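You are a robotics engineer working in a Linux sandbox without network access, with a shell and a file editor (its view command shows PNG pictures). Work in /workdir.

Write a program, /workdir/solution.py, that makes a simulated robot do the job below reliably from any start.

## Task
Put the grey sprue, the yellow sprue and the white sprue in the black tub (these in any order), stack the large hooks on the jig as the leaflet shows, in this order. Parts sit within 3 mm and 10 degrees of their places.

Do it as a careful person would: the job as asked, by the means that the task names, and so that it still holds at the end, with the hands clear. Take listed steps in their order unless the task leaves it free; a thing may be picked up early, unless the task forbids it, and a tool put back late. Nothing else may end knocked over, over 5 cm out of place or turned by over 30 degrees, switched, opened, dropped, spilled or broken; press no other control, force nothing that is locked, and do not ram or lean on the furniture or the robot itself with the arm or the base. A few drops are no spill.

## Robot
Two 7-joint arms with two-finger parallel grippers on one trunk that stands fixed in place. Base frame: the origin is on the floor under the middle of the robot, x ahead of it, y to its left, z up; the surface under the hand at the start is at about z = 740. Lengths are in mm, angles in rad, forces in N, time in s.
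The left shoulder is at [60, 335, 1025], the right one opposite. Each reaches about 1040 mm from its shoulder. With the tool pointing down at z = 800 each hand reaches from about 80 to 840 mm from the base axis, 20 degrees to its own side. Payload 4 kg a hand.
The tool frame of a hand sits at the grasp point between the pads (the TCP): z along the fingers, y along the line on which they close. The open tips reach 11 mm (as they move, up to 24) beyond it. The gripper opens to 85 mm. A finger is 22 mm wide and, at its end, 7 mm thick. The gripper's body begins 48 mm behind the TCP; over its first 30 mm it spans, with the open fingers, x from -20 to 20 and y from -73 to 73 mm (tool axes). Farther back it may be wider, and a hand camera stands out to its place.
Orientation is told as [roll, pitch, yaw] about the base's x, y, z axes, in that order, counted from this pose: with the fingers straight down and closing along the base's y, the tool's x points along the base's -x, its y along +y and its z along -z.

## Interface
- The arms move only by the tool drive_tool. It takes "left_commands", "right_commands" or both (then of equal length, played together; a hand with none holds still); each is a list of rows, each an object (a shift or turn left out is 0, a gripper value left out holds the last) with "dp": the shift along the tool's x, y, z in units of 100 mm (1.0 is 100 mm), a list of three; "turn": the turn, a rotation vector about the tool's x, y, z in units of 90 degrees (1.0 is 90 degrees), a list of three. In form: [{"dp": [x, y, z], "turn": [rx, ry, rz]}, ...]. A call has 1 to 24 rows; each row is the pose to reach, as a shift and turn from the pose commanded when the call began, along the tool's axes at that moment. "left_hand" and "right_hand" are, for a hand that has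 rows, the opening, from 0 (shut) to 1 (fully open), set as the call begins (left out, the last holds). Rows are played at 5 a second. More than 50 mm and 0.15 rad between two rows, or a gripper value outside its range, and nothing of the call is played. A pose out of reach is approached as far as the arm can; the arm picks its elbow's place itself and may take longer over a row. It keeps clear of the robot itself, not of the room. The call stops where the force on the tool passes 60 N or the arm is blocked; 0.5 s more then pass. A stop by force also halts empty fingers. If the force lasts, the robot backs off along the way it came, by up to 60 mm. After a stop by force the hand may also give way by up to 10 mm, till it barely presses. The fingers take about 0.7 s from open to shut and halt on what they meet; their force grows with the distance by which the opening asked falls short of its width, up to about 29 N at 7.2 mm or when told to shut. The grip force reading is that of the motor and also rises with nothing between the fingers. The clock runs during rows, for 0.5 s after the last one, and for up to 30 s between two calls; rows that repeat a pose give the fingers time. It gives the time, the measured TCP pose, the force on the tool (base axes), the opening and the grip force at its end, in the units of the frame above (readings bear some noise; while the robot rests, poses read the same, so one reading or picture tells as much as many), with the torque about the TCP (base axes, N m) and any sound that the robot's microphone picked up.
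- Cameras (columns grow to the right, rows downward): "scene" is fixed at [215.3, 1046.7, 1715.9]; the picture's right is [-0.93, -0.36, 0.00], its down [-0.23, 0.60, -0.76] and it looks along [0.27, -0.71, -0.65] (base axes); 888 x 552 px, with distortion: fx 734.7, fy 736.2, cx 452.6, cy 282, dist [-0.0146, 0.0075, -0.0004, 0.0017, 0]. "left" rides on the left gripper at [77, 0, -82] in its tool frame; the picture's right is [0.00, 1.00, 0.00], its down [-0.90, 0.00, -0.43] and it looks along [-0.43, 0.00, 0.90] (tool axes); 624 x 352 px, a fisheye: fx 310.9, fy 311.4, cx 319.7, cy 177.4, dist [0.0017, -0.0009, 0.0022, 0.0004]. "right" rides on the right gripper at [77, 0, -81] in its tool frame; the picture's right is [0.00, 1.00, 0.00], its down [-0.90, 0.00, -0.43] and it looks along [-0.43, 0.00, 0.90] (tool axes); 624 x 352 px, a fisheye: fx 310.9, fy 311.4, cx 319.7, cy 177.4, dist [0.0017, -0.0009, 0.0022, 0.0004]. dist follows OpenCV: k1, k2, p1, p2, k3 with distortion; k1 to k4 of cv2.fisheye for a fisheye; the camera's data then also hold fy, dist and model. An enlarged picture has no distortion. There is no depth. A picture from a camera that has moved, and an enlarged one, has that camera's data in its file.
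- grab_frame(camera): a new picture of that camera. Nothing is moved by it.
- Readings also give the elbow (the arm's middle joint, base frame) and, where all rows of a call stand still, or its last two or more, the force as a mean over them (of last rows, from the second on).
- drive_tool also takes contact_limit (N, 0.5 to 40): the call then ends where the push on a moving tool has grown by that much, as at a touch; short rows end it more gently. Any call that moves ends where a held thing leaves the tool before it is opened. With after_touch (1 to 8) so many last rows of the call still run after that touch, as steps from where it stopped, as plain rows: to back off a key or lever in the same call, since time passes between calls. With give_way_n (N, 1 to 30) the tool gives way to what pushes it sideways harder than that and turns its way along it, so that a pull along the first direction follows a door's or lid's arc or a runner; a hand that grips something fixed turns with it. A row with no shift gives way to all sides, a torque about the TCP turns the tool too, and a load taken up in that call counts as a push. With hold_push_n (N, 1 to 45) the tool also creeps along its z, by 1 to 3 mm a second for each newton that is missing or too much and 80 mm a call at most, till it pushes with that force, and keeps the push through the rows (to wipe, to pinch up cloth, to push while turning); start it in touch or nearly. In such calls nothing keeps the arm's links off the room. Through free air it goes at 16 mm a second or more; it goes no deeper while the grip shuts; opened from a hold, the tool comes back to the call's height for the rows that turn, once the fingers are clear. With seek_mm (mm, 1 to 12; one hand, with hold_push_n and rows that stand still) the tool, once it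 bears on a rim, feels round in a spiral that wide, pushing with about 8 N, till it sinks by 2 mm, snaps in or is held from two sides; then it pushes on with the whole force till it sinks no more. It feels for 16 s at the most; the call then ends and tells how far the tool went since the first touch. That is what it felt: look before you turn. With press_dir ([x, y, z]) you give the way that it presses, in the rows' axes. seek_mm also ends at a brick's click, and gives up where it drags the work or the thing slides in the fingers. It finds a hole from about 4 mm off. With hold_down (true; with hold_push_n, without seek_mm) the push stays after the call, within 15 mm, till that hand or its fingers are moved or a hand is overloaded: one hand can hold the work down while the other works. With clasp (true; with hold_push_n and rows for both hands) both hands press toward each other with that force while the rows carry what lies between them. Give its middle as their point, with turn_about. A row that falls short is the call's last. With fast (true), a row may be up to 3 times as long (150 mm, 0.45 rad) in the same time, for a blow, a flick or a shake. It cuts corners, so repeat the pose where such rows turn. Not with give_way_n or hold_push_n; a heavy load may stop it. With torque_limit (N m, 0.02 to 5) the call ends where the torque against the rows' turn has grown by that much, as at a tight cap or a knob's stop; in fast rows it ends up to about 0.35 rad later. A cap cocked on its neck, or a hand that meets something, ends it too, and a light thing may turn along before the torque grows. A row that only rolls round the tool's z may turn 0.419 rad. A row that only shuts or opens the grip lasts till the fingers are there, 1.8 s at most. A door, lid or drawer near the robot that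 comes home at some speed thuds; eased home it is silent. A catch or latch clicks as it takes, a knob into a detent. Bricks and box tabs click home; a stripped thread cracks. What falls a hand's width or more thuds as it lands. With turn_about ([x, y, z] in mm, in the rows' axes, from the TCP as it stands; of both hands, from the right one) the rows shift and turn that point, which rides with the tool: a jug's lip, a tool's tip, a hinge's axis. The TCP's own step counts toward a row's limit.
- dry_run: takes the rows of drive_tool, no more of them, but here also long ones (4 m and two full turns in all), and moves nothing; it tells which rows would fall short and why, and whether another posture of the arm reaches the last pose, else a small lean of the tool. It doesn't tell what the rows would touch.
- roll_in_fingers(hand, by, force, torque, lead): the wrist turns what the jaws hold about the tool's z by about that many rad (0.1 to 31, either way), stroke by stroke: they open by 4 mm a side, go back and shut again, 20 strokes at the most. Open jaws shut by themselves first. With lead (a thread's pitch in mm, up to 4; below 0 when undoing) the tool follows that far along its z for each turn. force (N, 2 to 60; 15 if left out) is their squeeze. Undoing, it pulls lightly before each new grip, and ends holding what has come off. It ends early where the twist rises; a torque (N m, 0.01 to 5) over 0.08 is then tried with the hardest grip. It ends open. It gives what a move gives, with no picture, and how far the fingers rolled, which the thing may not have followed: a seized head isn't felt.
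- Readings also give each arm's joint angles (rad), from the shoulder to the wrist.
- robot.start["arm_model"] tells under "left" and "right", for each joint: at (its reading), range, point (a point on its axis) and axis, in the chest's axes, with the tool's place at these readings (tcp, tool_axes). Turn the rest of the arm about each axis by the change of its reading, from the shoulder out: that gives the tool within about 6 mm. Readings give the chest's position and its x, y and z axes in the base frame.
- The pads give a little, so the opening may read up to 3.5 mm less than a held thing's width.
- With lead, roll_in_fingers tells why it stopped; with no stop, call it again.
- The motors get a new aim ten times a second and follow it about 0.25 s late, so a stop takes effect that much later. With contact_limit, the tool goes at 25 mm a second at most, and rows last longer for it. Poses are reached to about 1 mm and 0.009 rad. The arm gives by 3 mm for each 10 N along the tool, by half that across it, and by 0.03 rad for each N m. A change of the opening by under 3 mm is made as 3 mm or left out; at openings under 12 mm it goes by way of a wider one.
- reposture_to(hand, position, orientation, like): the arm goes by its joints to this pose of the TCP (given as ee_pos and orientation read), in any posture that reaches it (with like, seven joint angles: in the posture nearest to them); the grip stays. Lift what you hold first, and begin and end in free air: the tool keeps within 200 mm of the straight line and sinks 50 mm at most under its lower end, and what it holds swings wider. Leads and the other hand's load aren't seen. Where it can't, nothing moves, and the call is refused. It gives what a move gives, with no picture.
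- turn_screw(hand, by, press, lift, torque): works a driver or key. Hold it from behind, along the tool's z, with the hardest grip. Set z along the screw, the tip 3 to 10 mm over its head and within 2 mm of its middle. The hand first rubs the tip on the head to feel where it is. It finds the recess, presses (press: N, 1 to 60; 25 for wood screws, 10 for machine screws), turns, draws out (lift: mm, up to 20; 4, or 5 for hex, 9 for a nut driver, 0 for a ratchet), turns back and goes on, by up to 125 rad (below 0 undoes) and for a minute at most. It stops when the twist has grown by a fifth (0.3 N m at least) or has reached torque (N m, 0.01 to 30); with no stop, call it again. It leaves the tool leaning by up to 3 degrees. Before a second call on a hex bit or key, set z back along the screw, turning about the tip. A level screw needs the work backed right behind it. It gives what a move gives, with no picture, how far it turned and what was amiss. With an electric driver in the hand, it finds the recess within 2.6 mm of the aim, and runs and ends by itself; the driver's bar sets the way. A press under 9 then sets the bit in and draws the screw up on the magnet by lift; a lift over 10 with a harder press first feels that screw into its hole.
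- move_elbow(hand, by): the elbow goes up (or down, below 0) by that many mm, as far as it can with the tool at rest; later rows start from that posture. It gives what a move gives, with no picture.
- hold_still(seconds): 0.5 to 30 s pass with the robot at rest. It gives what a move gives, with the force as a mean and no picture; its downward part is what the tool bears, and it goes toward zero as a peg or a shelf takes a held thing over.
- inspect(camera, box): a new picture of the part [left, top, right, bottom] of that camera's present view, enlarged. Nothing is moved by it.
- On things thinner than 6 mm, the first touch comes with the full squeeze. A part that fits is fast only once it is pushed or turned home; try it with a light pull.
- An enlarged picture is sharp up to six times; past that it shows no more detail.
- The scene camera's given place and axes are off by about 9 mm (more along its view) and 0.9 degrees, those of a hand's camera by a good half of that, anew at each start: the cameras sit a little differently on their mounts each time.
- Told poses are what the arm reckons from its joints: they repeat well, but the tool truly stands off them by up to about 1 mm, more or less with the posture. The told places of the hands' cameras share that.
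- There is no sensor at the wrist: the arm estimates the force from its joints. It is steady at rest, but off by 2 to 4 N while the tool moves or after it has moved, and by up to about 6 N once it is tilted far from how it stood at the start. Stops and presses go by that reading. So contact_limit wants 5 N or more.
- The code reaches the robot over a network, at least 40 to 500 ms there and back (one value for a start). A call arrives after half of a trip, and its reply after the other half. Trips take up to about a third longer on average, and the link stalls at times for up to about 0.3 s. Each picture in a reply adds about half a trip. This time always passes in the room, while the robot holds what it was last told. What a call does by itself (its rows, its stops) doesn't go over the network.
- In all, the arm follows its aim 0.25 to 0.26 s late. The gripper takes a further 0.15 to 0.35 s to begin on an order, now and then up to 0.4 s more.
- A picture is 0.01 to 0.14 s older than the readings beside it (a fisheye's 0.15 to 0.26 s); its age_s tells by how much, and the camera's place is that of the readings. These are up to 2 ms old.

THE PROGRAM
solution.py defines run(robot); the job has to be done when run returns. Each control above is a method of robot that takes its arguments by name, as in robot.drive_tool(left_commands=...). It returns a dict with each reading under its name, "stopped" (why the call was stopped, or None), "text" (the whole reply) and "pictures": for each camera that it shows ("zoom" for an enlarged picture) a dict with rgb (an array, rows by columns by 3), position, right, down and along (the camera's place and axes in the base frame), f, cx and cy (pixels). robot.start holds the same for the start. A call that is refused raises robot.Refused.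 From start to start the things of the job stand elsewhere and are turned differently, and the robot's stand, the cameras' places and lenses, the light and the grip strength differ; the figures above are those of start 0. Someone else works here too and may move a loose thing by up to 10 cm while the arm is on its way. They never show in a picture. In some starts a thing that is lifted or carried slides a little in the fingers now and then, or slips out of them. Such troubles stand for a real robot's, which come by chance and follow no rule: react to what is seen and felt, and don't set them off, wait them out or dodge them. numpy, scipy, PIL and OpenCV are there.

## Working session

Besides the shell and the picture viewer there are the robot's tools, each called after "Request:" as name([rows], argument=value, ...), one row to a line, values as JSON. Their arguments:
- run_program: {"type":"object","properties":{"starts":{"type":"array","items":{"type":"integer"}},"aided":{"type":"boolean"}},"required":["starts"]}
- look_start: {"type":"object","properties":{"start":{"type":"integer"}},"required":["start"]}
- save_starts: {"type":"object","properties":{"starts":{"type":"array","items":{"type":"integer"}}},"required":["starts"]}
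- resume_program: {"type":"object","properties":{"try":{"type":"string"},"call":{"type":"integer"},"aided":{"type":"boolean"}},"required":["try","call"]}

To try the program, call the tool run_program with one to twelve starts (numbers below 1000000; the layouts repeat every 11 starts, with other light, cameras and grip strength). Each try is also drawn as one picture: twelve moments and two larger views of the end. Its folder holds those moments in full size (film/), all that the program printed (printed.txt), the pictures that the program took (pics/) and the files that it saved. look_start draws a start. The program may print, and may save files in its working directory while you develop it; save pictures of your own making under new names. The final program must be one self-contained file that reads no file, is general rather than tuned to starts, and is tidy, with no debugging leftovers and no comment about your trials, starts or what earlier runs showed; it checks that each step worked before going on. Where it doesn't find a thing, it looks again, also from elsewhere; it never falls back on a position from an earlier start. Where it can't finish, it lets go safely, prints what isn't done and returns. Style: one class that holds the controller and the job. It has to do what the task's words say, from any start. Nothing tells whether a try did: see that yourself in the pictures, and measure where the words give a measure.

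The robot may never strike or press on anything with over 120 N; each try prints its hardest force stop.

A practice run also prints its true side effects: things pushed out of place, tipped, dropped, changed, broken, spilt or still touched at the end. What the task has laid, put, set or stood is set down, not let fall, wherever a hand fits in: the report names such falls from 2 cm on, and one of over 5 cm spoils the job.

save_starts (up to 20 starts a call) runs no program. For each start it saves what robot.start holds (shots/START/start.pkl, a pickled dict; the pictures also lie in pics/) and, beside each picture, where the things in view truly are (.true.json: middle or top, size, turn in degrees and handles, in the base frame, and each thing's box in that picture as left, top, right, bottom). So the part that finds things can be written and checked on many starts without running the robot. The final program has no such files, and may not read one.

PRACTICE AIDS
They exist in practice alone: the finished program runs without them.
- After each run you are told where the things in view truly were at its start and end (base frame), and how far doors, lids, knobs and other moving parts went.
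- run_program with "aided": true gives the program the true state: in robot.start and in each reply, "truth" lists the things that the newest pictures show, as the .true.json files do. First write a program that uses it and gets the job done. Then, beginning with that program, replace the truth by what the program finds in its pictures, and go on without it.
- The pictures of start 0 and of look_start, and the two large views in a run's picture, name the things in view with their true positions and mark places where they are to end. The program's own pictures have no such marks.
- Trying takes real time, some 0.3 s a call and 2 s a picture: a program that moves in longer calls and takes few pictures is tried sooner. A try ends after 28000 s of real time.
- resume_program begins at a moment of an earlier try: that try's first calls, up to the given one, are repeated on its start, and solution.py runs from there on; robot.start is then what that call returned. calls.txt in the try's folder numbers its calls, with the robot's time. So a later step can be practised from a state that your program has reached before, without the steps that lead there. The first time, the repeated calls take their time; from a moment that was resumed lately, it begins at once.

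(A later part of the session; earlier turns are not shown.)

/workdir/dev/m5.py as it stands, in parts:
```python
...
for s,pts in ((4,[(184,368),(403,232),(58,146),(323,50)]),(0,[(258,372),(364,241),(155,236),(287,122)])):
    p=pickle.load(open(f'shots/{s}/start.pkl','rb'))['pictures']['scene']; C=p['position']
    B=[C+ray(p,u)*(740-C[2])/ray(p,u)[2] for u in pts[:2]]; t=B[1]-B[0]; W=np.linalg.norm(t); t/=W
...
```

View /tmp/a.png

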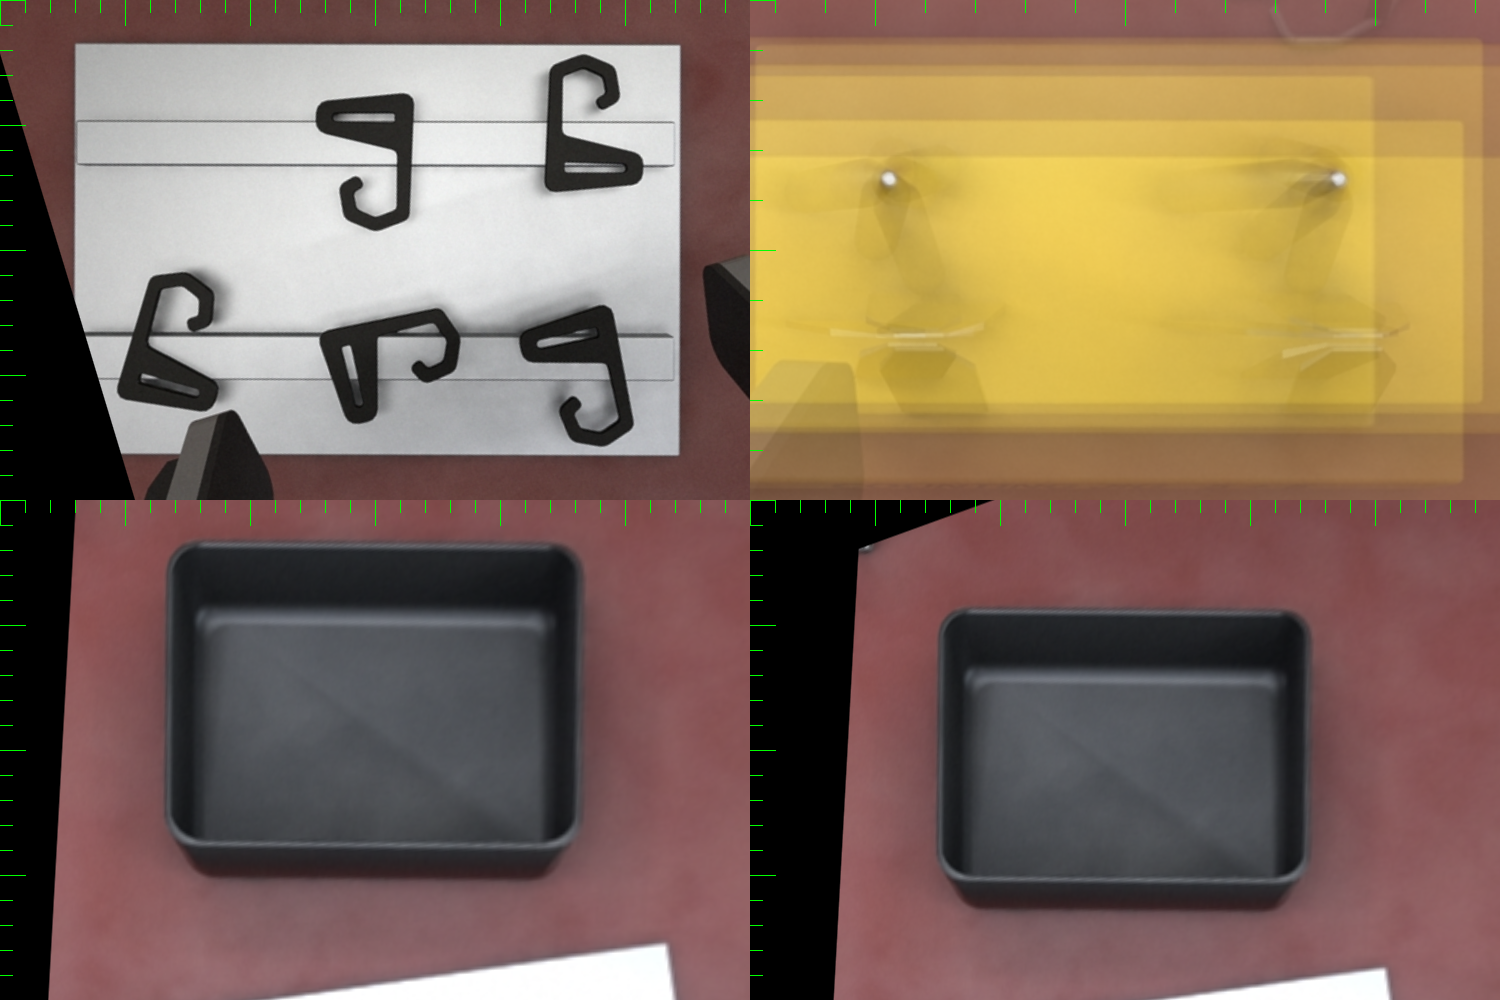

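```bash
mkdir -p /workdir/src; cd /workdir; cat > src/a_head.py <<'EOF'
"""Put three sprues in the tub, then stack ten hooks on the counting jig, five to a station.

Everything is found with the two hand cameras, by fitting the parts' outlines to enlarged
pictures. Lengths are in mm, angles in rad; a pose is a 4 x 4 matrix in the base frame.
"""
import functools
import itertools
from types import SimpleNamespace as Record

import cv2
import numpy as np
from scipy import ndimage, optimize
from scipy.spatial.transform import Rotation

# The robot.
SIDE = {"left": 1, "right": -1}
FINGERS_DOWN = np.diag([-1.0, 1.0, -1.0])
FULL_OPENING = 85.0
PAD_WIDTH = 22.0
TOUCH = 7.0                 # N, the push that ends a careful move
REACH_RESERVE = 8.0         # a planned pose leaves the arm this far from stretched

# The table and the heights over it at which the hands work.
TABLE = 740.0
WORK_AREA = np.array([[280.0, -620.0], [1020.0, 760.0]])
SAFE = TABLE + 54.0         # fingertips and loads cross the table above this
OVERVIEW = TABLE + 280.0

# The parts, each in a frame at the middle of its body.
HOOK_OUTLINE = np.array([
    (17.0, -23.7), (18.4, -22.3), (19.35, -19.5), (19.45, -15.95), (19.05, -14.0), (17.5, -12.05),
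    (15.2, -11.1), (-10.65, -4.9), (-11.95, -4.1), (-12.5, -3.3), (-12.75, -1.8), (-12.55, 17.3),
    (-12.0, 18.6), (-11.15, 19.15), (-5.6, 21.45), (-4.6, 21.65), (-3.15, 21.4), (1.9, 19.15),
    (2.7, 18.6), (3.45, 17.3), (4.3, 12.9), (3.85, 11.75), (1.3, 10.05), (0.8, 8.7), (2.05, 6.25),
    (2.9, 5.7), (3.85, 5.6), (4.8, 5.9), (8.3, 7.9), (9.4, 8.95), (10.0, 10.3), (10.05, 11.8),
    (8.65, 20.2), (8.1, 21.6), (7.15, 22.75), (5.85, 23.55), (-2.0, 26.8), (-3.95, 27.25),
    (-5.45, 27.15), (-6.9, 26.75), (-14.85, 23.7), (-16.2, 23.0), (-17.4, 21.45), (-17.75, 19.5),
    (-19.5, -22.55), (-19.15, -24.5), (-18.75, -25.4), (-17.25, -26.8), (-15.3, -27.25),
    (-14.3, -27.25), (14.6, -24.45)])
HOOK_SLOT = np.array([
    (-11.75, -18.5), (-11.1, -19.3), (-10.6, -19.4), (11.0, -19.4), (12.2, -18.9), (12.7, -17.5),
    (12.2, -16.1), (11.0, -15.6), (-10.6, -15.6), (-11.1, -15.7), (-11.75, -16.5)])
HOOK_THICKNESS = 3.0
HOOK_GRIPS = ((np.radians(95.5), (-2.45, 0.65)), (np.radians(-2.35), (0.15, -15.0)))  # jaw line
PLATE = (180.0, 85.0, 14.0)
STATIONS = ((-42.7, 0.15), (47.3, 0.15))         # where the hooks' middles belong on the plate
BLADE = Record(at=(0.5, -17.5), half=(10.2, 0.8), height=25.0)     # placed in a hook's frame
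PIN = Record(at=(-4.7, 14.2), half=(5.4, 5.4), height=30.0)
STACK = 5
BOARD = (250.0, 170.0, 3.0)
RAIL = Record(offset=42.5, half=(120.0, 9.0), top=TABLE + 12.0)
TUB = (150.0, 110.0, 39.0)
TUB_FLOOR = TABLE + 4.0
SPRUE = Record(count=3, radius=29.0, height=22.0, runner=3.0, stalk=5.0)
LEAFLET_LEAN = np.radians(30.0)


def pose(position=(0, 0, 0), rotation=np.eye(3)):
    result = np.eye(4)
    result[:3, :3], result[:3, 3] = rotation, position
    return result


def turned(vector):
    return Rotation.from_rotvec(vector).as_matrix()


def turn_of(rotation):
    return Rotation.from_matrix(rotation[:3, :3]).as_rotvec()


def level(x, y, z, yaw=0.0):
    return pose((x, y, z), turned((0, 0, yaw)))


def yaw_of(frame):
    return np.arctan2(frame[1, 0], frame[0, 0])


def tilt_of(frame):
    return np.arccos(min(1.0, abs(frame[2, 2])))


def shifted(frame, x=0.0, y=0.0, z=0.0):
    return pose((x, y, z)) @ frame


def into_base(frame, points):
    return np.asarray(points) @ frame[:3, :3].T + frame[:3, 3]


def into_frame(frame, points):
    return (np.asarray(points) - frame[:3, 3]) @ frame[:3, :3]


def unit(vectors):
    return vectors / np.maximum(np.linalg.norm(vectors, axis=-1, keepdims=True), 1e-9)


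def apart(a, b):
    """Distance between two poses, seen from above."""
    return np.linalg.norm(a[:2, 3] - b[:2, 3])


def corners(low, high):
    return np.array(list(itertools.product(*zip(low, high))), float)


def disc(radius):
    return cv2.getStructuringElement(cv2.MORPH_ELLIPSE, (2 * int(max(1, round(radius))) + 1,) * 2)


def rectangle(length, width, cut):
    """Outline of a rectangle with cut corners."""
    x, y = length / 2, width / 2
    half = np.array([(x, cut - y), (x, y - cut), (x - cut, y), (cut - x, y)])
    return np.vstack([half, -half])


def prism(loops, height, bevel, spacing, cell, channel):
    """A flat part: its outline and holes (all anticlockwise), with points and normals along them."""
    points, normals = [], []
    for index, loop in enumerate(loops):
        for a, b in zip(loop, np.roll(loop, -1, axis=0)):
            count = int(round(np.linalg.norm(b - a) / spacing))
            points += [a + (b - a) * (k + 0.5) / count for k in range(count)]
            normals += [unit((b - a)[::-1] * (1, -1)) * (-1 if index else 1)] * count
    return Record(loops=loops, height=height, bevel=bevel, cell=cell, channel=channel,
                  radius=np.linalg.norm(loops[0], axis=1).max(),
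                  points=np.pad(points, ((0, 0), (0, 1))), normals=np.pad(normals, ((0, 0), (0, 1))))


SHAPES = {
    "hook": prism([HOOK_OUTLINE, HOOK_SLOT], HOOK_THICKNESS, 0.3, 1.2, 1.5, "dark"),
    "jig": prism([rectangle(*PLATE[:2], 0.7)], PLATE[2], 1.0, 2.5, 4.0, "yellow"),
    "tub": prism([rectangle(*TUB[:2], 7.0)], TUB[2], 1.0, 4.0, 4.0, "not red"),
    "board": prism([rectangle(*BOARD[:2], 0.5)], BOARD[2], 0.5, 5.0, 5.0, "light"),
}


def tip_reach(opening):
    """How far the fingertips stand beyond the TCP: they swing forward as they close."""
    return 57.15 * np.sqrt(1 - (opening / 114.3 - 0.089) ** 2) - 32.45


def hand_boxes(opening):
    """The hand as boxes in the tool frame: first the fingers, then body, cameras and wrist."""
    y, z = opening / 2, tip_reach(opening)
    finger = [((-11, y, z - 38), (11, y + 7, z)), ((-9, y + 7, z - 44), (9, y + 14, z - 5)),
              ((-14, y, -48), (14, y + 31, z - 39))]
    finger += [((a[0], -b[1], a[2]), (b[0], -a[1], b[2])) for a, b in finger]
    return finger + [((-20, -73, -110), (20, 73, -48)), ((-58, -18, -118), (-30, 18, -68)),
                     ((66, -16, -112), (106, 16, -70)), ((-46, -48, -240), (86, 48, -100))]


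@functools.lru_cache(maxsize=None)
def hand_points(opening):
    """Points all over the hand's surface, closest together on the fingers."""
    cloud = []
    for index, (low, high) in enumerate(hand_boxes(opening)):
        spacing = 5 if index < 6 else 9
        axes = [np.linspace(a, b, int(np.ceil((b - a) / spacing)) + 1) for a, b in zip(low, high)]
        grid = np.stack(np.meshgrid(*axes), -1).reshape(-1, 3)
        cloud.append(grid[(np.isclose(grid, low) | np.isclose(grid, high)).any(1)])
    return np.vstack(cloud)


def pinch(width, lean, rise):
    """Tool pose about a grip point, jaws along y, leaning about y.

    The point lies midway across the pads, `rise` above their lowest corner.
    """
    angle = max(abs(lean), 1e-6)
    sin, cos, tan = np.sin(angle), np.cos(angle), np.tan(angle)
    middle = (min(rise / tan, PAD_WIDTH / cos - rise * tan) - rise * tan) / 2
    tip = np.array([np.sign(lean) * (PAD_WIDTH / 2 * cos - middle), 0, PAD_WIDTH / 2 * sin - rise])
    rotation = turned((0, -lean, 0)) @ FINGERS_DOWN
    return pose(tip - rotation[:, 2] * tip_reach(width), rotation)


class Job:
    """Drives the arms, reads the pictures and does the job."""

    def __init__(self, robot):
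        self.robot = robot
        self.readings = dict(robot.start)
        self.aim = {hand: self.tool(hand) for hand in SIDE}
        self.lens = {hand: robot.start["pictures"][hand] for hand in SIDE}
        self.camera_on_tool = {hand: np.linalg.inv(self.tool(hand)) @ self.told_camera(self.lens[hand])
                               for hand in SIDE}
        self.mount_error = {}
        self.arms = {hand: self.measure_arm(hand) for hand in SIDE}
        self.parked = set()
        self.things = {kind: [] for kind in ("jig", "tub", "board", "hook", "sprue")}
        self.leaflet = None
        self.in_tub = []
        self.stacked = [0] * len(STATIONS)
EOF
cat > src/c_vision.py <<'EOF'

    # ------------------------------------------------------------------ pictures

    @staticmethod
    def told_camera(picture):
        u, _, v = np.linalg.svd(np.array([picture[k] for k in ("right", "down", "along")]).T)
        return pose(picture["position"], u @ v)

    def camera(self, view):
        return view.told @ self.mount_error.get(view.hand, np.eye(4))

    def project(self, view, points, camera=None):
        local = into_frame(self.camera(view) if camera is None else camera, points)
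        return view.centre + view.f * local[..., :2] / np.maximum(local[..., 2:], 1.0)

    def look(self, hand, points=None, margin=12):
        """An enlarged picture that holds the points, or else a wide one."""
        lens = self.lens[hand]
        centre, size = np.array([lens["cx"], lens["cy"]]), np.array(lens["rgb"].shape[1::-1])
        if points is None:
            low, high = centre - lens["f"] * np.array([0.76, 0.4]), centre + lens["f"] * np.array([0.76, 0.3])
        else:
            camera = self.tool(hand) @ self.camera_on_tool[hand] @ self.mount_error.get(hand, np.eye(4))
            local = into_frame(camera, points)
            angle = np.arctan2(np.linalg.norm(local[:, :2], axis=1), local[:, 2])
            pixels = centre + lens["f"] * np.minimum(angle, 0.8)[:, None] * unit(local[:, :2])
            low, high = pixels.min(0) - margin, pixels.max(0) + margin
        low = np.clip(low, 0, size - 60)
        high = np.clip(high, low + 40, size)
        reply = self.robot.inspect(camera=hand, box=[int(v) for v in (*low, *high)])
        return self.make_view(hand, reply["pictures"]["zoom"], self.opening(hand))

    def make_view(self, hand, picture, opening):
        """A picture with its colour channels and a mask of what the hand leaves free."""
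        rgb = cv2.GaussianBlur(picture["rgb"].astype(np.float32), (0, 0), 0.6)
        red, green, blue = cv2.split(rgb)
        channels = {"dark": -np.log(red + 60), "light": np.log(green + 60),
                    "yellow": 1.5 * (green - blue) / (red + 60),
                    "not red": 2.0 * (green - red) / (red + green + 20)}
        view = Record(hand=hand, rgb=rgb, channels=channels, told=self.told_camera(picture),
                      f=picture["f"], centre=np.array([picture["cx"], picture["cy"]]) - 0.5,
                      free=np.ones(rgb.shape[:2], np.uint8))
        tool = view.told @ np.linalg.inv(self.camera_on_tool[hand])
        slack = 1.0 if hand in self.mount_error else 5.0
        return self.without(view, [into_base(tool, corners(np.subtract(low, slack), np.add(high, slack)))
                                   for low, high in hand_boxes(opening)[:7]])

    def without(self, view, bodies):
        """The view with these convex bodies, each given by its corners, masked out."""
        free = view.free.copy()
        for body in bodies:
            if into_frame(self.camera(view), body)[:, 2].min() > 5:
                pixels = np.clip(self.project(view, body), -9000, 9000)
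                cv2.fillConvexPoly(free, cv2.convexHull(np.int32(pixels.round())), 0)
        return Record(**{**vars(view), "free": free})

    @staticmethod
    def body(kind, frame, slack=0.0):
        shape = SHAPES[kind]
        outline = shape.loops[0] + slack * np.sign(shape.loops[0])
        return into_base(frame, [(x, y, z * (shape.height / 2 + slack)) for x, y in outline for z in (-1, 1)])

    def sample(self, view, image, points):
        """Values of an image of this view at points of the room; zero outside it."""
        pixels = np.clip(self.project(view, points), -9, 9999).astype(np.float32)
        flat = pixels.reshape(-1, pixels.shape[-2], 2)
        values = cv2.remap(image, flat[..., 0], flat[..., 1], cv2.INTER_LINEAR)
        return values.reshape(pixels.shape[:-1] + image.shape[2:])

    def plan_view(self, view, z, cell, area=WORK_AREA):
        """The picture as a map of the plane at height z: colours, mask and each cell's place."""
        x, y = np.meshgrid(*(np.arange(a, b, cell) for a, b in np.transpose(area)))
        grid = np.dstack([x, y, np.full_like(x, z)])
        local = into_frame(self.camera(view), grid)
        steep = np.linalg.norm(local, axis=-1) < 2.2 * (self.camera(view)[2, 3] - z)
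        seen = (self.sample(view, view.free, grid) > 0) & steep
        crop = ndimage.find_objects(seen.astype(int))[0] if seen.any() else np.s_[:2, :2]
        blur = 0.35 * cell * view.f / np.linalg.norm(local[crop], axis=-1).mean()
        rgb = self.sample(view, cv2.GaussianBlur(view.rgb, (0, 0), max(blur, 0.3)), grid[crop])
        return rgb, seen[crop], grid[crop]

    # ------------------------------------------------------------------ finding flat parts

    @staticmethod
    def table_colour(rgb, seen):
        reddish = seen & (rgb[..., 0] > 1.25 * rgb[..., 1]) & (rgb[..., 1] < 1.4 * rgb[..., 2])
        return np.median(rgb[reddish], axis=0) if reddish.sum() > 30 else np.array([130.0, 75.0, 72.0])

    def evidence(self, kind, rgb, seen, cell):
        """For each cell of a map, from -1 to 1: does it have the looks of this kind of part?"""
        red, green, blue = cv2.split(rgb)
        table = self.table_colour(rgb, seen)
        yellow = (np.minimum(red, green) - blue) / (green + blue + 10)
        if kind == "hook":
            around = cv2.morphologyEx(np.where(seen, red, red[seen].max()), cv2.MORPH_CLOSE, disc(14 / cell))
            score = (0.55 - red / (around + 1)) / 0.12
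        elif kind == "jig":
            score = (yellow - 0.2) / 0.08
        elif kind == "tub":
            redness = (red - green) / (red + green + 10) / ((table[0] - table[1]) / (table[0] + table[1]))
            score = np.minimum((0.5 - redness) / 0.2, (1.05 - green / table[0]) / 0.2)
        else:
            pale = np.minimum((green / table[1] - 1.5) / 0.2, (0.2 - yellow) / 0.05)
            pale = np.minimum(pale, (green / (red + 1) - 0.8) / 0.05)
            score = cv2.morphologyEx(pale, cv2.MORPH_CLOSE, disc(14 / cell))
        return (np.clip(score, -1, 1) * seen).astype(np.float32)

    def match(self, view, kind, z, area=WORK_AREA, least=0.45):
        """Rough poses of parts of a kind, from sliding their outline over a map; the best first."""
        shape = SHAPES[kind]
        rgb, seen, grid = self.plan_view(view, z, shape.cell, area)
        if seen.sum() < 100:
            return []
        evidence = self.evidence(kind, rgb, seen, shape.cell)
        half = int(shape.radius / shape.cell) + 5
        yaws = np.radians(np.arange(0, 360, 10) if kind == "hook" else np.arange(0, 180, 5))
        faces = (np.eye(3), FINGERS_DOWN) if kind == "hook" else (np.eye(3),)
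        turns = [turned((0, 0, yaw)) @ face for yaw in yaws for face in faces]
        best, which = np.full(evidence.shape, -1.0), np.zeros(evidence.shape, int)
        for index, rotation in enumerate(turns):
            inside = np.zeros((2 * half + 1,) * 2, np.uint8)
            outline = shape.loops[0] @ rotation[:2, :2].T / shape.cell + half
            cv2.fillPoly(inside, [np.int32(outline * 16)], 1, shift=4)
            band = cv2.dilate(inside, disc(4)) - cv2.dilate(inside, disc(1))
            template = (inside / inside.sum() - band / band.sum()) / 2
            score = cv2.filter2D(evidence, -1, template, borderType=cv2.BORDER_CONSTANT)
            which[score > best] = index
            best = np.maximum(best, score)
        peaks = np.argwhere((best >= least) & (best == ndimage.maximum_filter(best, half)))
        peaks = sorted(map(tuple, peaks), key=lambda peak: -best[peak])
        return [pose(grid[peak], turns[which[peak]]) for peak in peaks[:14]]

    def silhouette(self, view, shape, frame):
        """Points on a part's silhouette, their outward normals in the picture, and pixels per mm."""
        eye = into_frame(frame, self.camera(view)[:3, 3])
        along = np.cross((0, 0, 1), shape.normals)
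        facing = ((eye - shape.points) * shape.normals).sum(1) > 0
        points = shape.points - shape.bevel * shape.normals
        points[:, 2] = np.where(facing, -1, 1) * np.sign(eye[2]) * (shape.height / 2 - shape.bevel)
        outward = unit(np.cross(along, eye - points)) * np.sign(eye[2])
        points = into_base(frame, points + shape.bevel * outward)
        pixels = self.project(view, points)
        tangents = self.project(view, points + along @ frame[:3, :3].T) - pixels
        steps = self.project(view, points + outward @ frame[:3, :3].T) - pixels
        normals = unit(tangents[:, ::-1] * (1, -1))
        scales = (normals * steps).sum(1)
        return points, normals * np.sign(scales)[:, None], np.abs(scales), facing

    @staticmethod
    def edge_offsets(view, channel, pixels, normals, reach):
        """How far along each normal the part's edge lies, whether it is in view and whether it shows."""
        steps = np.arange(-reach - 2, reach + 2.01, 0.5)
        lines = (pixels[:, None] + steps[None, :, None] * normals[:, None]).astype(np.float32)
        profiles = cv2.remap(view.channels[channel], lines[..., 0], lines[..., 1], cv2.INTER_LINEAR,
                             borderMode=cv2.BORDER_REPLICATE)
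        free = cv2.remap(view.free, lines[..., 0], lines[..., 1], cv2.INTER_NEAREST).all(1)
        slopes = -2 * ndimage.gaussian_filter1d(profiles, 1.5, axis=1, order=1)
        peak = np.argmax((slopes * (1 - 0.3 * (steps / reach) ** 2))[:, 4:-4], axis=1) + 4
        before, at, after = (slopes[np.arange(len(peak)), peak + k] for k in (-1, 0, 1))
        nudge = np.clip(0.5 * (before - after) / np.minimum(before - 2 * at + after, -1e-9), -1, 1)
        return steps[peak] + 0.5 * nudge, free, free & (at > 0.035)

    def fit(self, view, kind, guess, reach=5.0, lift=1.0, lean=0.004, top_only=False):
        """Draw a part's silhouette onto the edges in a picture.

        `reach` is how far the edges may lie from the guess; `lift` and `lean` tell how unsure
        its height and tilt are. The result's `match` is the share of the visible outline that
        was found and `shown` the share of the whole.
        """
        shape, frame, swell = SHAPES[kind], guess.copy(), 0.0
        prior = np.diag(1 / np.array([50, 50, lift, lean, lean, 1, 0.6 if kind == "hook" else 0.1])) ** 2
        for share in (1, 1, 0.7, 0.5, 0.35, 0.2, 0.1, 0, 0):
            points, normals, scales, facing = self.silhouette(view, shape, frame)
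            window = float(np.clip(share * reach * np.median(scales), 2.5, 60))
            pixels = self.project(view, points)
            offsets, free, found = self.edge_offsets(view, shape.channel, pixels, normals, window)
            if top_only:
                free, found = free & ~facing, found & ~facing
            slope = np.stack([((self.project(view, points + 0.1 * axis) - pixels) * normals).sum(1) / 0.1
                              for axis in np.eye(3)], axis=1)
            jacobian = np.column_stack([slope, np.cross(points - frame[:3, 3], slope), np.ones(len(slope))])
            drift = np.r_[frame[:3, 3] - guess[:3, 3], turn_of(frame @ np.linalg.inv(guess)), swell]
            noise, step = max(0.5, window / 5), np.zeros(7)
            for softness in (3, 1.5, 1):
                misses = offsets - swell - jacobian @ step
                weights = found / (1 + (misses / (softness * noise)) ** 2) / (2 * noise) ** 2
                step = np.linalg.solve(jacobian.T @ (jacobian * weights[:, None]) + prior,
                                       jacobian.T @ (weights * (offsets - swell)) - prior @ drift)
            frame = pose(frame[:3, 3] + step[:3], turned(step[3:6]) @ frame[:3, :3])
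            swell += step[6]
        good = found & (np.abs(misses) < np.maximum(1.0, (0.25 if kind == "hook" else 0.7) * scales))
        return Record(kind=kind, frame=frame, match=good.sum() / max(free.sum(), 1), shown=good.mean(),
                      sharpness=np.median(scales))

    def find(self, view, kind, area=WORK_AREA):
        """All parts of a kind that lie in a view."""
        z = RAIL.top if kind == "hook" else TABLE + SHAPES[kind].height / 2
        found = []
        for guess in self.match(view, kind, z, area):
            if kind == "hook":
                part = self.fit(view, kind, guess, 4.0, lift=8.0, lean=0.08)
            else:
                part = self.fit(view, kind, guess, 10.0, lift=1.0 if view.hand in self.mount_error else 5.0)
            if part.match > 0.6 and part.shown > 0.5 and abs(part.frame[2, 3] - z) < 30:
                found.append(part)
        return found

    def blade_contrast(self, view, jig):
        """How clearly blades and pins show where they would stand on a jig with this pose."""
        total = []
        for station in STATIONS:
            seat = jig @ level(*station, PLATE[2] / 2)
            blade = [(x, y, z) for x, y, z in corners((-1, -1, 0), (1, 1, 18)) * (*BLADE.half, 1)]
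            blade += [(-5, 0, BLADE.height), (5, 0, BLADE.height)]
            ring = np.exp(2j * np.pi * np.arange(16) / 16) * PIN.half[0]
            pin = [(c.real, c.imag, z) for c in ring for z in (0, 22)] + [(0, 0, PIN.height)]
            for post, at in ((blade, BLADE.at), (pin, PIN.at)):
                pixels = self.project(view, into_base(seat, np.add(post, (*at, 0))))
                inside = np.zeros_like(view.free)
                cv2.fillConvexPoly(inside, cv2.convexHull(np.int32(np.clip(pixels, -999, 9999).round())), 1)
                rim = cv2.morphologyEx(inside, cv2.MORPH_GRADIENT, disc(1)) & view.free
                total.append(rim)
        light = view.channels["light"]
        slope = np.hypot(cv2.Sobel(light, -1, 1, 0), cv2.Sobel(light, -1, 0, 1))
        yellow = cv2.erode(np.uint8(view.channels["yellow"] > 0.15), disc(2))
        rims = np.any(total, axis=0) & (yellow > 0)
        return float(np.minimum(slope[rims], 0.3).mean()) if rims.sum() > 20 else 0.0

    def orient_jig(self, views, jig):
        """The plate looks the same from both ends: turn its frame to match blades and pins."""
        options = (jig, jig @ level(0, 0, 0, np.pi))
        votes = np.array([[self.blade_contrast(view, option) for option in options] for view in views])
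        return options[int(np.argmax(votes[votes.min(1) > 0].sum(0)))]

    def find_leaflet(self, views):
        """Frame at the middle of the leaflet's foot, x pointing behind it, and its half width."""
        cell = 4.0
        shape = tuple(np.ceil(np.ptp(WORK_AREA, axis=0) / cell).astype(int)[::-1])
        votes = np.zeros(shape)
        for view in views:
            known = [self.body(kind, part.frame, 8) for kind in ("board", "jig") for part in self.things[kind]]
            rgb, seen, grid = self.plan_view(self.without(view, known), TABLE, cell)
            row, column = ((grid[0, 0, :2] - WORK_AREA[0]) / cell).round().astype(int)[::-1]
            table = self.table_colour(rgb, seen)
            paper = rgb[..., 1] > np.maximum(1.35 * table[1], 0.72 * rgb[..., 0])
            paper = cv2.morphologyEx(np.uint8(paper & seen), cv2.MORPH_CLOSE, disc(2))
            votes[row:row + seen.shape[0], column:column + seen.shape[1]] += seen * (2.0 * paper - 1)
        labels, count = ndimage.label(cv2.morphologyEx(np.uint8(votes > 0), cv2.MORPH_OPEN, disc(4)))
        blobs = [np.argwhere(labels == k + 1)[:, ::-1] * cell + WORK_AREA[0] for k in range(count)]
        feet = []
        for blob in (b for b in blobs if len(b) * cell ** 2 > 15000):
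            for angle in np.radians(np.arange(-45, 46)):
                local = blob @ turned((0, 0, angle))[:2, :2]
                front = local[:, 0].min()
                foot = local[local[:, 0] < front + 20, 1]
                frame = level(0, 0, TABLE, angle) @ level(front, (foot.min() + foot.max()) / 2, 0)
                if np.ptp(foot) > 250:
                    feet.append((len(foot), Record(frame=frame, half=np.ptp(foot) / 2 + 10)))
        return max(feet, key=lambda foot: foot[0])[1] if feet else None

    # ------------------------------------------------------------------ finding sprues

    @staticmethod
    def standing_out(rgb, per_mm):
        """How much each pixel differs from its surroundings; shade counts little, colour much."""
        size = int(np.clip(9 * per_mm, 3, 60)) * 2 + 1
        around = cv2.medianBlur(np.uint8(np.clip(rgb, 0, 255)), size).astype(np.float32)
        red, green, blue = cv2.split(np.log((rgb + 15) / (around + 15)))
        light = (red + green + blue) / 3
        return np.sqrt(((red - green) / 0.11) ** 2 + ((green - blue) / 0.2) ** 2
                       + (light / np.where(light > 0, 0.2, 0.45)) ** 2), around

    def find_sprues(self, view, area=WORK_AREA):
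        """Small, thin things that lie on the table."""
        known = [self.body(kind, part.frame, 4) for kind in SHAPES for part in self.things[kind]]
        rgb, seen, grid = self.plan_view(self.without(view, known), TABLE + 3, 1.0, area)
        if seen.sum() < 100:
            return []
        table = self.table_colour(rgb, seen)
        contrast, around = self.standing_out(np.where(seen[..., None], rgb, table).astype(np.float32), 1.0)
        on_table = (around[..., 0] > 1.15 * around[..., 1]) & (around[..., 1] < 1.25 * around[..., 2])
        marks = np.uint8((contrast > 1) & seen)
        labels, _ = ndimage.label(cv2.dilate(marks, disc(3)))
        found = []
        for index, box in enumerate(ndimage.find_objects(labels)):
            wider = tuple(slice(max(s.start - 4, 0), s.stop + 4) for s in box)
            cells = (labels[wider] == index + 1) & (marks[wider] > 0)
            if not 70 < cells.sum() < 900:
                continue
            places = grid[wider][cells][:, :2]
            _, radius = cv2.minEnclosingCircle(np.float32(places))
            breadth = min(cv2.minAreaRect(np.float32(places))[1])
            strength = np.minimum(contrast[wider][cells], 3).sum()
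            if 14 < radius < 42 and breadth > 10 and on_table[wider][seen[wider]].mean() > 0.93 and strength > 150:
                found.append(Record(kind="sprue", frame=level(*places.mean(0), TABLE), upright=True,
                                    shown=seen[wider].mean(),
                                    sharpness=view.f / np.linalg.norm(self.camera(view)[:3, 3] - grid[wider][0, 0])))
        return found

    def find_stalk(self, views, near, floor=TABLE):
        """The sprue's stalk, as the thickest body that all the views agree on.

        The frame lies on the floor under the stalk, its x along the stalk if that is not upright.
        """
        axes = [np.arange(c - 34, c + 34.1) for c in near[:2]] + [floor + np.arange(1.0, 36)]
        grid = np.stack(np.meshgrid(*axes, indexing="ij"), -1)
        thickness = np.full(grid.shape[:-1], np.inf)
        for view in views:
            per_mm = view.f / np.linalg.norm(self.camera(view)[:3, 3] - (*near[:2], floor + 10))
            marks = np.uint8(self.standing_out(view.rgb, per_mm)[0] > 1)
            marks = cv2.morphologyEx(marks, cv2.MORPH_CLOSE, disc(0.6 * per_mm)) & view.free
            depth = cv2.distanceTransform(marks, cv2.DIST_L2, 3) / per_mm
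            thickness = np.minimum(thickness, self.sample(view, depth, grid))
        directions = [np.array([0, 0, 1.0])] + [
            np.array([np.cos(a) * np.cos(rise), np.sin(a) * np.cos(rise), np.sin(rise)])
            for a in np.radians(np.arange(0, 360, 15)) for rise in np.radians([0, 20, 40, 60])]
        middles = np.argwhere(thickness > 1.5)
        if len(middles) < 5:
            return None
        along = np.linspace(-7, 7, 8)[:, None, None]
        scores = np.array([ndimage.map_coordinates(thickness, (middles + along * d).T, order=1).mean(1)
                           for d in directions])
        scores[0] += 0.15
        which, index = np.unravel_index(np.argmax(scores), scores.shape)
        if scores[which, index] < 1.6:
            return None
        middle, direction = grid[tuple(middles[index])], directions[which]
        return Record(kind="sprue", frame=level(*middle[:2], floor, np.arctan2(direction[1], direction[0])),
                      upright=direction[2] > 0.8, rise=middle[2] - floor, score=scores[which, index])
EOF
cat > dev/off.py <<'EOF'
import pickle, sys, types, time, numpy as np, cv2, glob
def load(parts=None):
    src="".join(open(f).read() for f in sorted(glob.glob('/workdir/src/[a-z]_*.py')))
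    m=types.ModuleType('sol'); exec(compile(src,'sol','exec'),m.__dict__); return m
def job(m, s):
    r=types.SimpleNamespace(start=pickle.load(open(f'/workdir/shots/{s%11}/start.pkl','rb')))
    return m.Job(r)
EOF
cat > src/b_motion.py <<'EOF'

    # ------------------------------------------------------------------ moving

    def tool(self, hand):
        rotation = Rotation.from_euler("xyz", self.readings[hand + "_orientation"]).as_matrix()
        return pose(self.readings[hand + "_ee_pos"], rotation @ FINGERS_DOWN)

    def opening(self, hand):
        return self.readings[hand + "_width"]

    def measure_arm(self, hand):
        model = self.robot.start["arm_model"][hand]
        shoulder, elbow, wrist = (np.array(model["point"][k]) for k in (1, 3, 5))
        chest = pose(self.readings["chest position"], np.transpose(self.readings["chest axes"]))
        return Record(shoulder=into_base(chest, shoulder), upper=np.linalg.norm(elbow - shoulder),
                      fore=np.linalg.norm(wrist - elbow), hand=np.linalg.norm(wrist - model["tcp"]))
EOF
cat > dev/t1.py <<'EOF'
import sys; sys.path.insert(0,'/workdir/dev')
from off import *
m=load()
for s in range(11,22):
    L,T=pickle.load(open(f'runs/007_start{s}/log.pkl','rb')); j=job(m,s)
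    t0=time.time()
    views=[j.make_view(l['hand'],l['pic'],85) for l in L if l['tag']=='wide']
    out=[]
    for kind,name in (('jig','jig'),('tub','tub'),('board','board'),('hook','hook'),('sprue','sprue')):
        tr=[t for t in T if name in t['name']]; hits=[[] for t in tr]; false=[]
        for v in views:
            for p in (j.find(v,kind) if kind!='sprue' else j.find_sprues(v)):
                d=[np.linalg.norm(p.frame[:2,3]-t.get('centre',t.get('top'))[:2]) for t in tr]; k=int(np.argmin(d))
                if d[k]<25:
                    hits[k].append((d[k],p)); 
                    if p.frame[2,2]<0: false.append('flip')
                else: false.append((np.round(p.frame[:3,3]).tolist(),round(p.shown,2)))
        best=[max(h,key=lambda a:a[1].shown*a[1].sharpness) for h in hits if h]
        j.things[kind]=[b[1] for b in best]
        out.append(f"{kind} n{[len(h) for h in hits]} d{max([b[0] for b in best]+[0]):.0f} sh{min([b[1].shown for b in best]+[1]):.2f} {false or ''}")
        if kind=='jig' and best:
            f=best[0][1].frame; o=j.orient_jig(views,f)
            out.append('yaw %.0f'%((np.degrees(m.yaw_of(o))-tr[0]['yaw']+180)%360-180)+str(np.round([[j.blade_contrast(v,x) for x in (o,o@m.level(0,0,0,np.pi))] for v in views[::2]],2).tolist()))
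    lf=j.find_leaflet(views)
    print(s,'%.1fs'%(time.time()-t0),' | '.join(out), lf and (np.round(lf.frame[:2,3]),round(np.degrees(m.yaw_of(lf.frame))),round(lf.half)))
    o=[]
    for t in T:
        if 'sprue' in t['name'] and t['name'] not in [a[0] for a in o]:
            vs=[j.make_view(l['hand'],l['pic'],85) for l in L if l['tag']==t['name']]
            r=j.find_stalk(vs,np.array(t['centre']))
            o.append((t['name'],r and (np.round((r.frame[:3,3]-t['centre'])@m.turned((0,0,np.radians(t['yaw']))))[:2].tolist(),bool(r.upright),int(r.rise),round(float(r.score),1))))
    print('    ',sorted(o))
EOF
python3 dev/t1.py
```

```text
11 3.6s jig n[2] d4 sh1.00  | yaw 0[[0.18, 0.19], [0.25, 0.19]] | tub n[0] d0 sh1.00  | board n[2, 2] d5 sh0.80  | hook n[2, 2, 2, 1, 2, 3, 2, 2, 2, 2] d6 sh0.93 [([633.0, -245.0, 748.0], np.float64(0.64)), ([545.0, -239.0, 759.0], np.float64(0.61))] | sprue n[2, 1, 2] d10 sh1.00  (array([892., 104.]), 1, 226)
     [('grey sprue', ([-1.0, 9.0], True, 11, 2.7)), ('white sprue', ([-2.0, 9.0], True, 16, 2.6)), ('yellow sprue', ([-0.0, 7.0], True, 18, 2.5))]
12 3.4s jig n[2] d3 sh1.00  | yaw 1[[0.14, 0.17], [0.25, 0.19]] | tub n[1, 0] d3 sh0.69  | board n[2, 2] d8 sh0.91  | hook n[2, 3, 2, 2, 2, 3, 1, 1, 2, 2] d8 sh0.88 ['flip'] | sprue n[2, 0, 2] d4 sh1.00  (array([799.,  87.]), -3, 220)
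     [('grey sprue', None), ('white sprue', None), ('yellow sprue', ([2.0, 7.0], True, 8, 2.3))]
13 3.5s jig n[3] d6 sh1.00  | yaw 0[[0.26, 0.21], [0.19, 0.17]] | tub n[2, 0] d9 sh0.56  | board n[3, 2] d6 sh0.80  | hook n[2, 2, 2, 2, 2, 2, 2, 2, 2, 3] d9 sh0.89 [([477.0, 480.0, 762.0], np.float64(0.57))] | sprue n[2, 2, 2] d9 sh1.00  (array([775., 251.]), -3, 221)
     [('grey sprue', None), ('white sprue', ([3.0, 4.0], True, 8, 1.7)), ('yellow sprue', ([-3.0, 12.0], True, 8, 1.7))]
14 3.5s jig n[2] d4 sh1.00  | yaw 0[[0.18, 0.13], [0.22, 0.17]] | tub n[1] d15 sh0.78  | board n[2, 2] d11 sh0.98  | hook n[2, 2, 2, 2, 2, 2, 2, 2, 2, 2] d12 sh0.97 [([561.0, -257.0, 764.0], np.float64(0.61))] | sprue n[2, 2, 2] d14 sh1.00 [([739.0, -317.0, 740.0], np.float64(0.47))] (array([884., 108.]), 0, 226)
     [('grey sprue', None), ('white sprue', ([8.0, 12.0], True, 14, 2.7)), ('yellow sprue', None)]
15 3.5s jig n[2] d8 sh1.00  | yaw -0[[0.26, 0.21], [0.15, 0.14]] | tub n[1] d11 sh0.65  | board n[2, 2] d8 sh0.62  | hook n[2, 2, 1, 2, 2, 2, 2, 2, 2, 2] d8 sh0.81 [([457.0, 407.0, 758.0], np.float64(0.59))] | sprue n[3, 1, 2] d10 sh1.00  (array([785., 289.]), 3, 200)
     [('grey sprue', ([-3.0, 7.0], True, 8, 1.8)), ('white sprue', None), ('yellow sprue', None)]
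16 3.5s jig n[2] d7 sh1.00  | yaw -0[[0.21, 0.21], [0.19, 0.15]] | tub n[1] d11 sh0.52  | board n[4, 2] d6 sh0.93  | hook n[2, 2, 2, 2, 2, 2, 3, 2, 2, 3] d7 sh0.97  | sprue n[2, 1, 2] d10 sh1.00  (array([813., 243.]), -3, 225)
     [('grey sprue', ([1.0, 8.0], True, 18, 1.9)), ('white sprue', ([-1.0, 9.0], True, 13, 2.4)), ('yellow sprue', None)]
17 3.5s jig n[2] d3 sh0.73  | yaw -0[[0.29, 0.22], [0.13, 0.16]] | tub n[2, 0] d10 sh0.71  | board n[3, 2] d3 sh0.94  | hook n[2, 3, 2, 2, 2, 2, 2, 2, 2, 3] d4 sh0.93 ['flip'] | sprue n[2, 0, 2] d6 sh1.00 [([718.0, -310.0, 740.0], np.float64(0.38))] (array([821., 108.]), 1, 226)
     [('grey sprue', ([2.0, 8.0], True, 8, 2.2)), ('white sprue', ([-1.0, 8.0], True, 8, 2.4)), ('yellow sprue', ([1.0, 8.0], True, 8, 2.6))]
18 3.3s jig n[2] d7 sh1.00  | yaw -0[[0.16, 0.13], [0.23, 0.2]] | tub n[2, 0] d4 sh0.62  | board n[2, 2] d8 sh1.00  | hook n[2, 1, 1, 2, 2, 1, 1, 2, 2, 2] d8 sh0.91  | sprue n[2, 2, 2] d12 sh1.00  (array([812.,  36.]), -1, 226)
     [('grey sprue', None), ('white sprue', None), ('yellow sprue', ([-4.0, 11.0], True, 20, 2.1))]
19 3.4s jig n[2] d6 sh0.75  | yaw -0[[0.14, 0.15], [0.24, 0.2]] | tub n[1] d3 sh0.64  | board n[2, 4] d8 sh1.00  | hook n[2, 2, 2, 2, 2, 2, 3, 2, 2, 3] d9 sh0.97  | sprue n[1, 0, 2] d6 sh1.00 [([728.0, -243.0, 740.0], np.float64(0.57))] (array([857., 199.]), 4, 223)
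     [('grey sprue', None), ('white sprue', ([1.0, 5.0], True, 12, 2.3)), ('yellow sprue', ([-0.0, 5.0], True, 12, 2.4))]
20 3.4s jig n[2] d6 sh0.89  | yaw 0[[0.16, 0.2], [0.26, 0.17]] | tub n[1, 0] d22 sh0.56  | board n[2, 2] d7 sh0.89  | hook n[2, 2, 2, 1, 2, 2, 2, 2, 2, 2] d7 sh0.97 [([647.0, -196.0, 752.0], np.float64(0.63))] | sprue n[2, 1, 2] d6 sh1.00  (array([861., 201.]), 2, 220)
     [('grey sprue', ([2.0, 7.0], True, 13, 1.9)), ('white sprue', ([0.0, 8.0], True, 8, 2.8)), ('yellow sprue', ([0.0, 8.0], True, 8, 2.8))]
21 3.4s jig n[2] d4 sh1.00  | yaw 0[[0.24, 0.18], [0.18, 0.18]] | tub n[0] d0 sh1.00  | board n[2, 3] d4 sh0.80  | hook n[2, 2, 3, 3, 2, 2, 2, 2, 2, 2] d4 sh0.90  | sprue n[1, 0, 2] d3 sh1.00  (array([837.,  73.]), 3, 221)
     [('grey sprue', None), ('white sprue', None), ('yellow sprue', ([-13.0, 9.0], True, 20, 1.6))]
```

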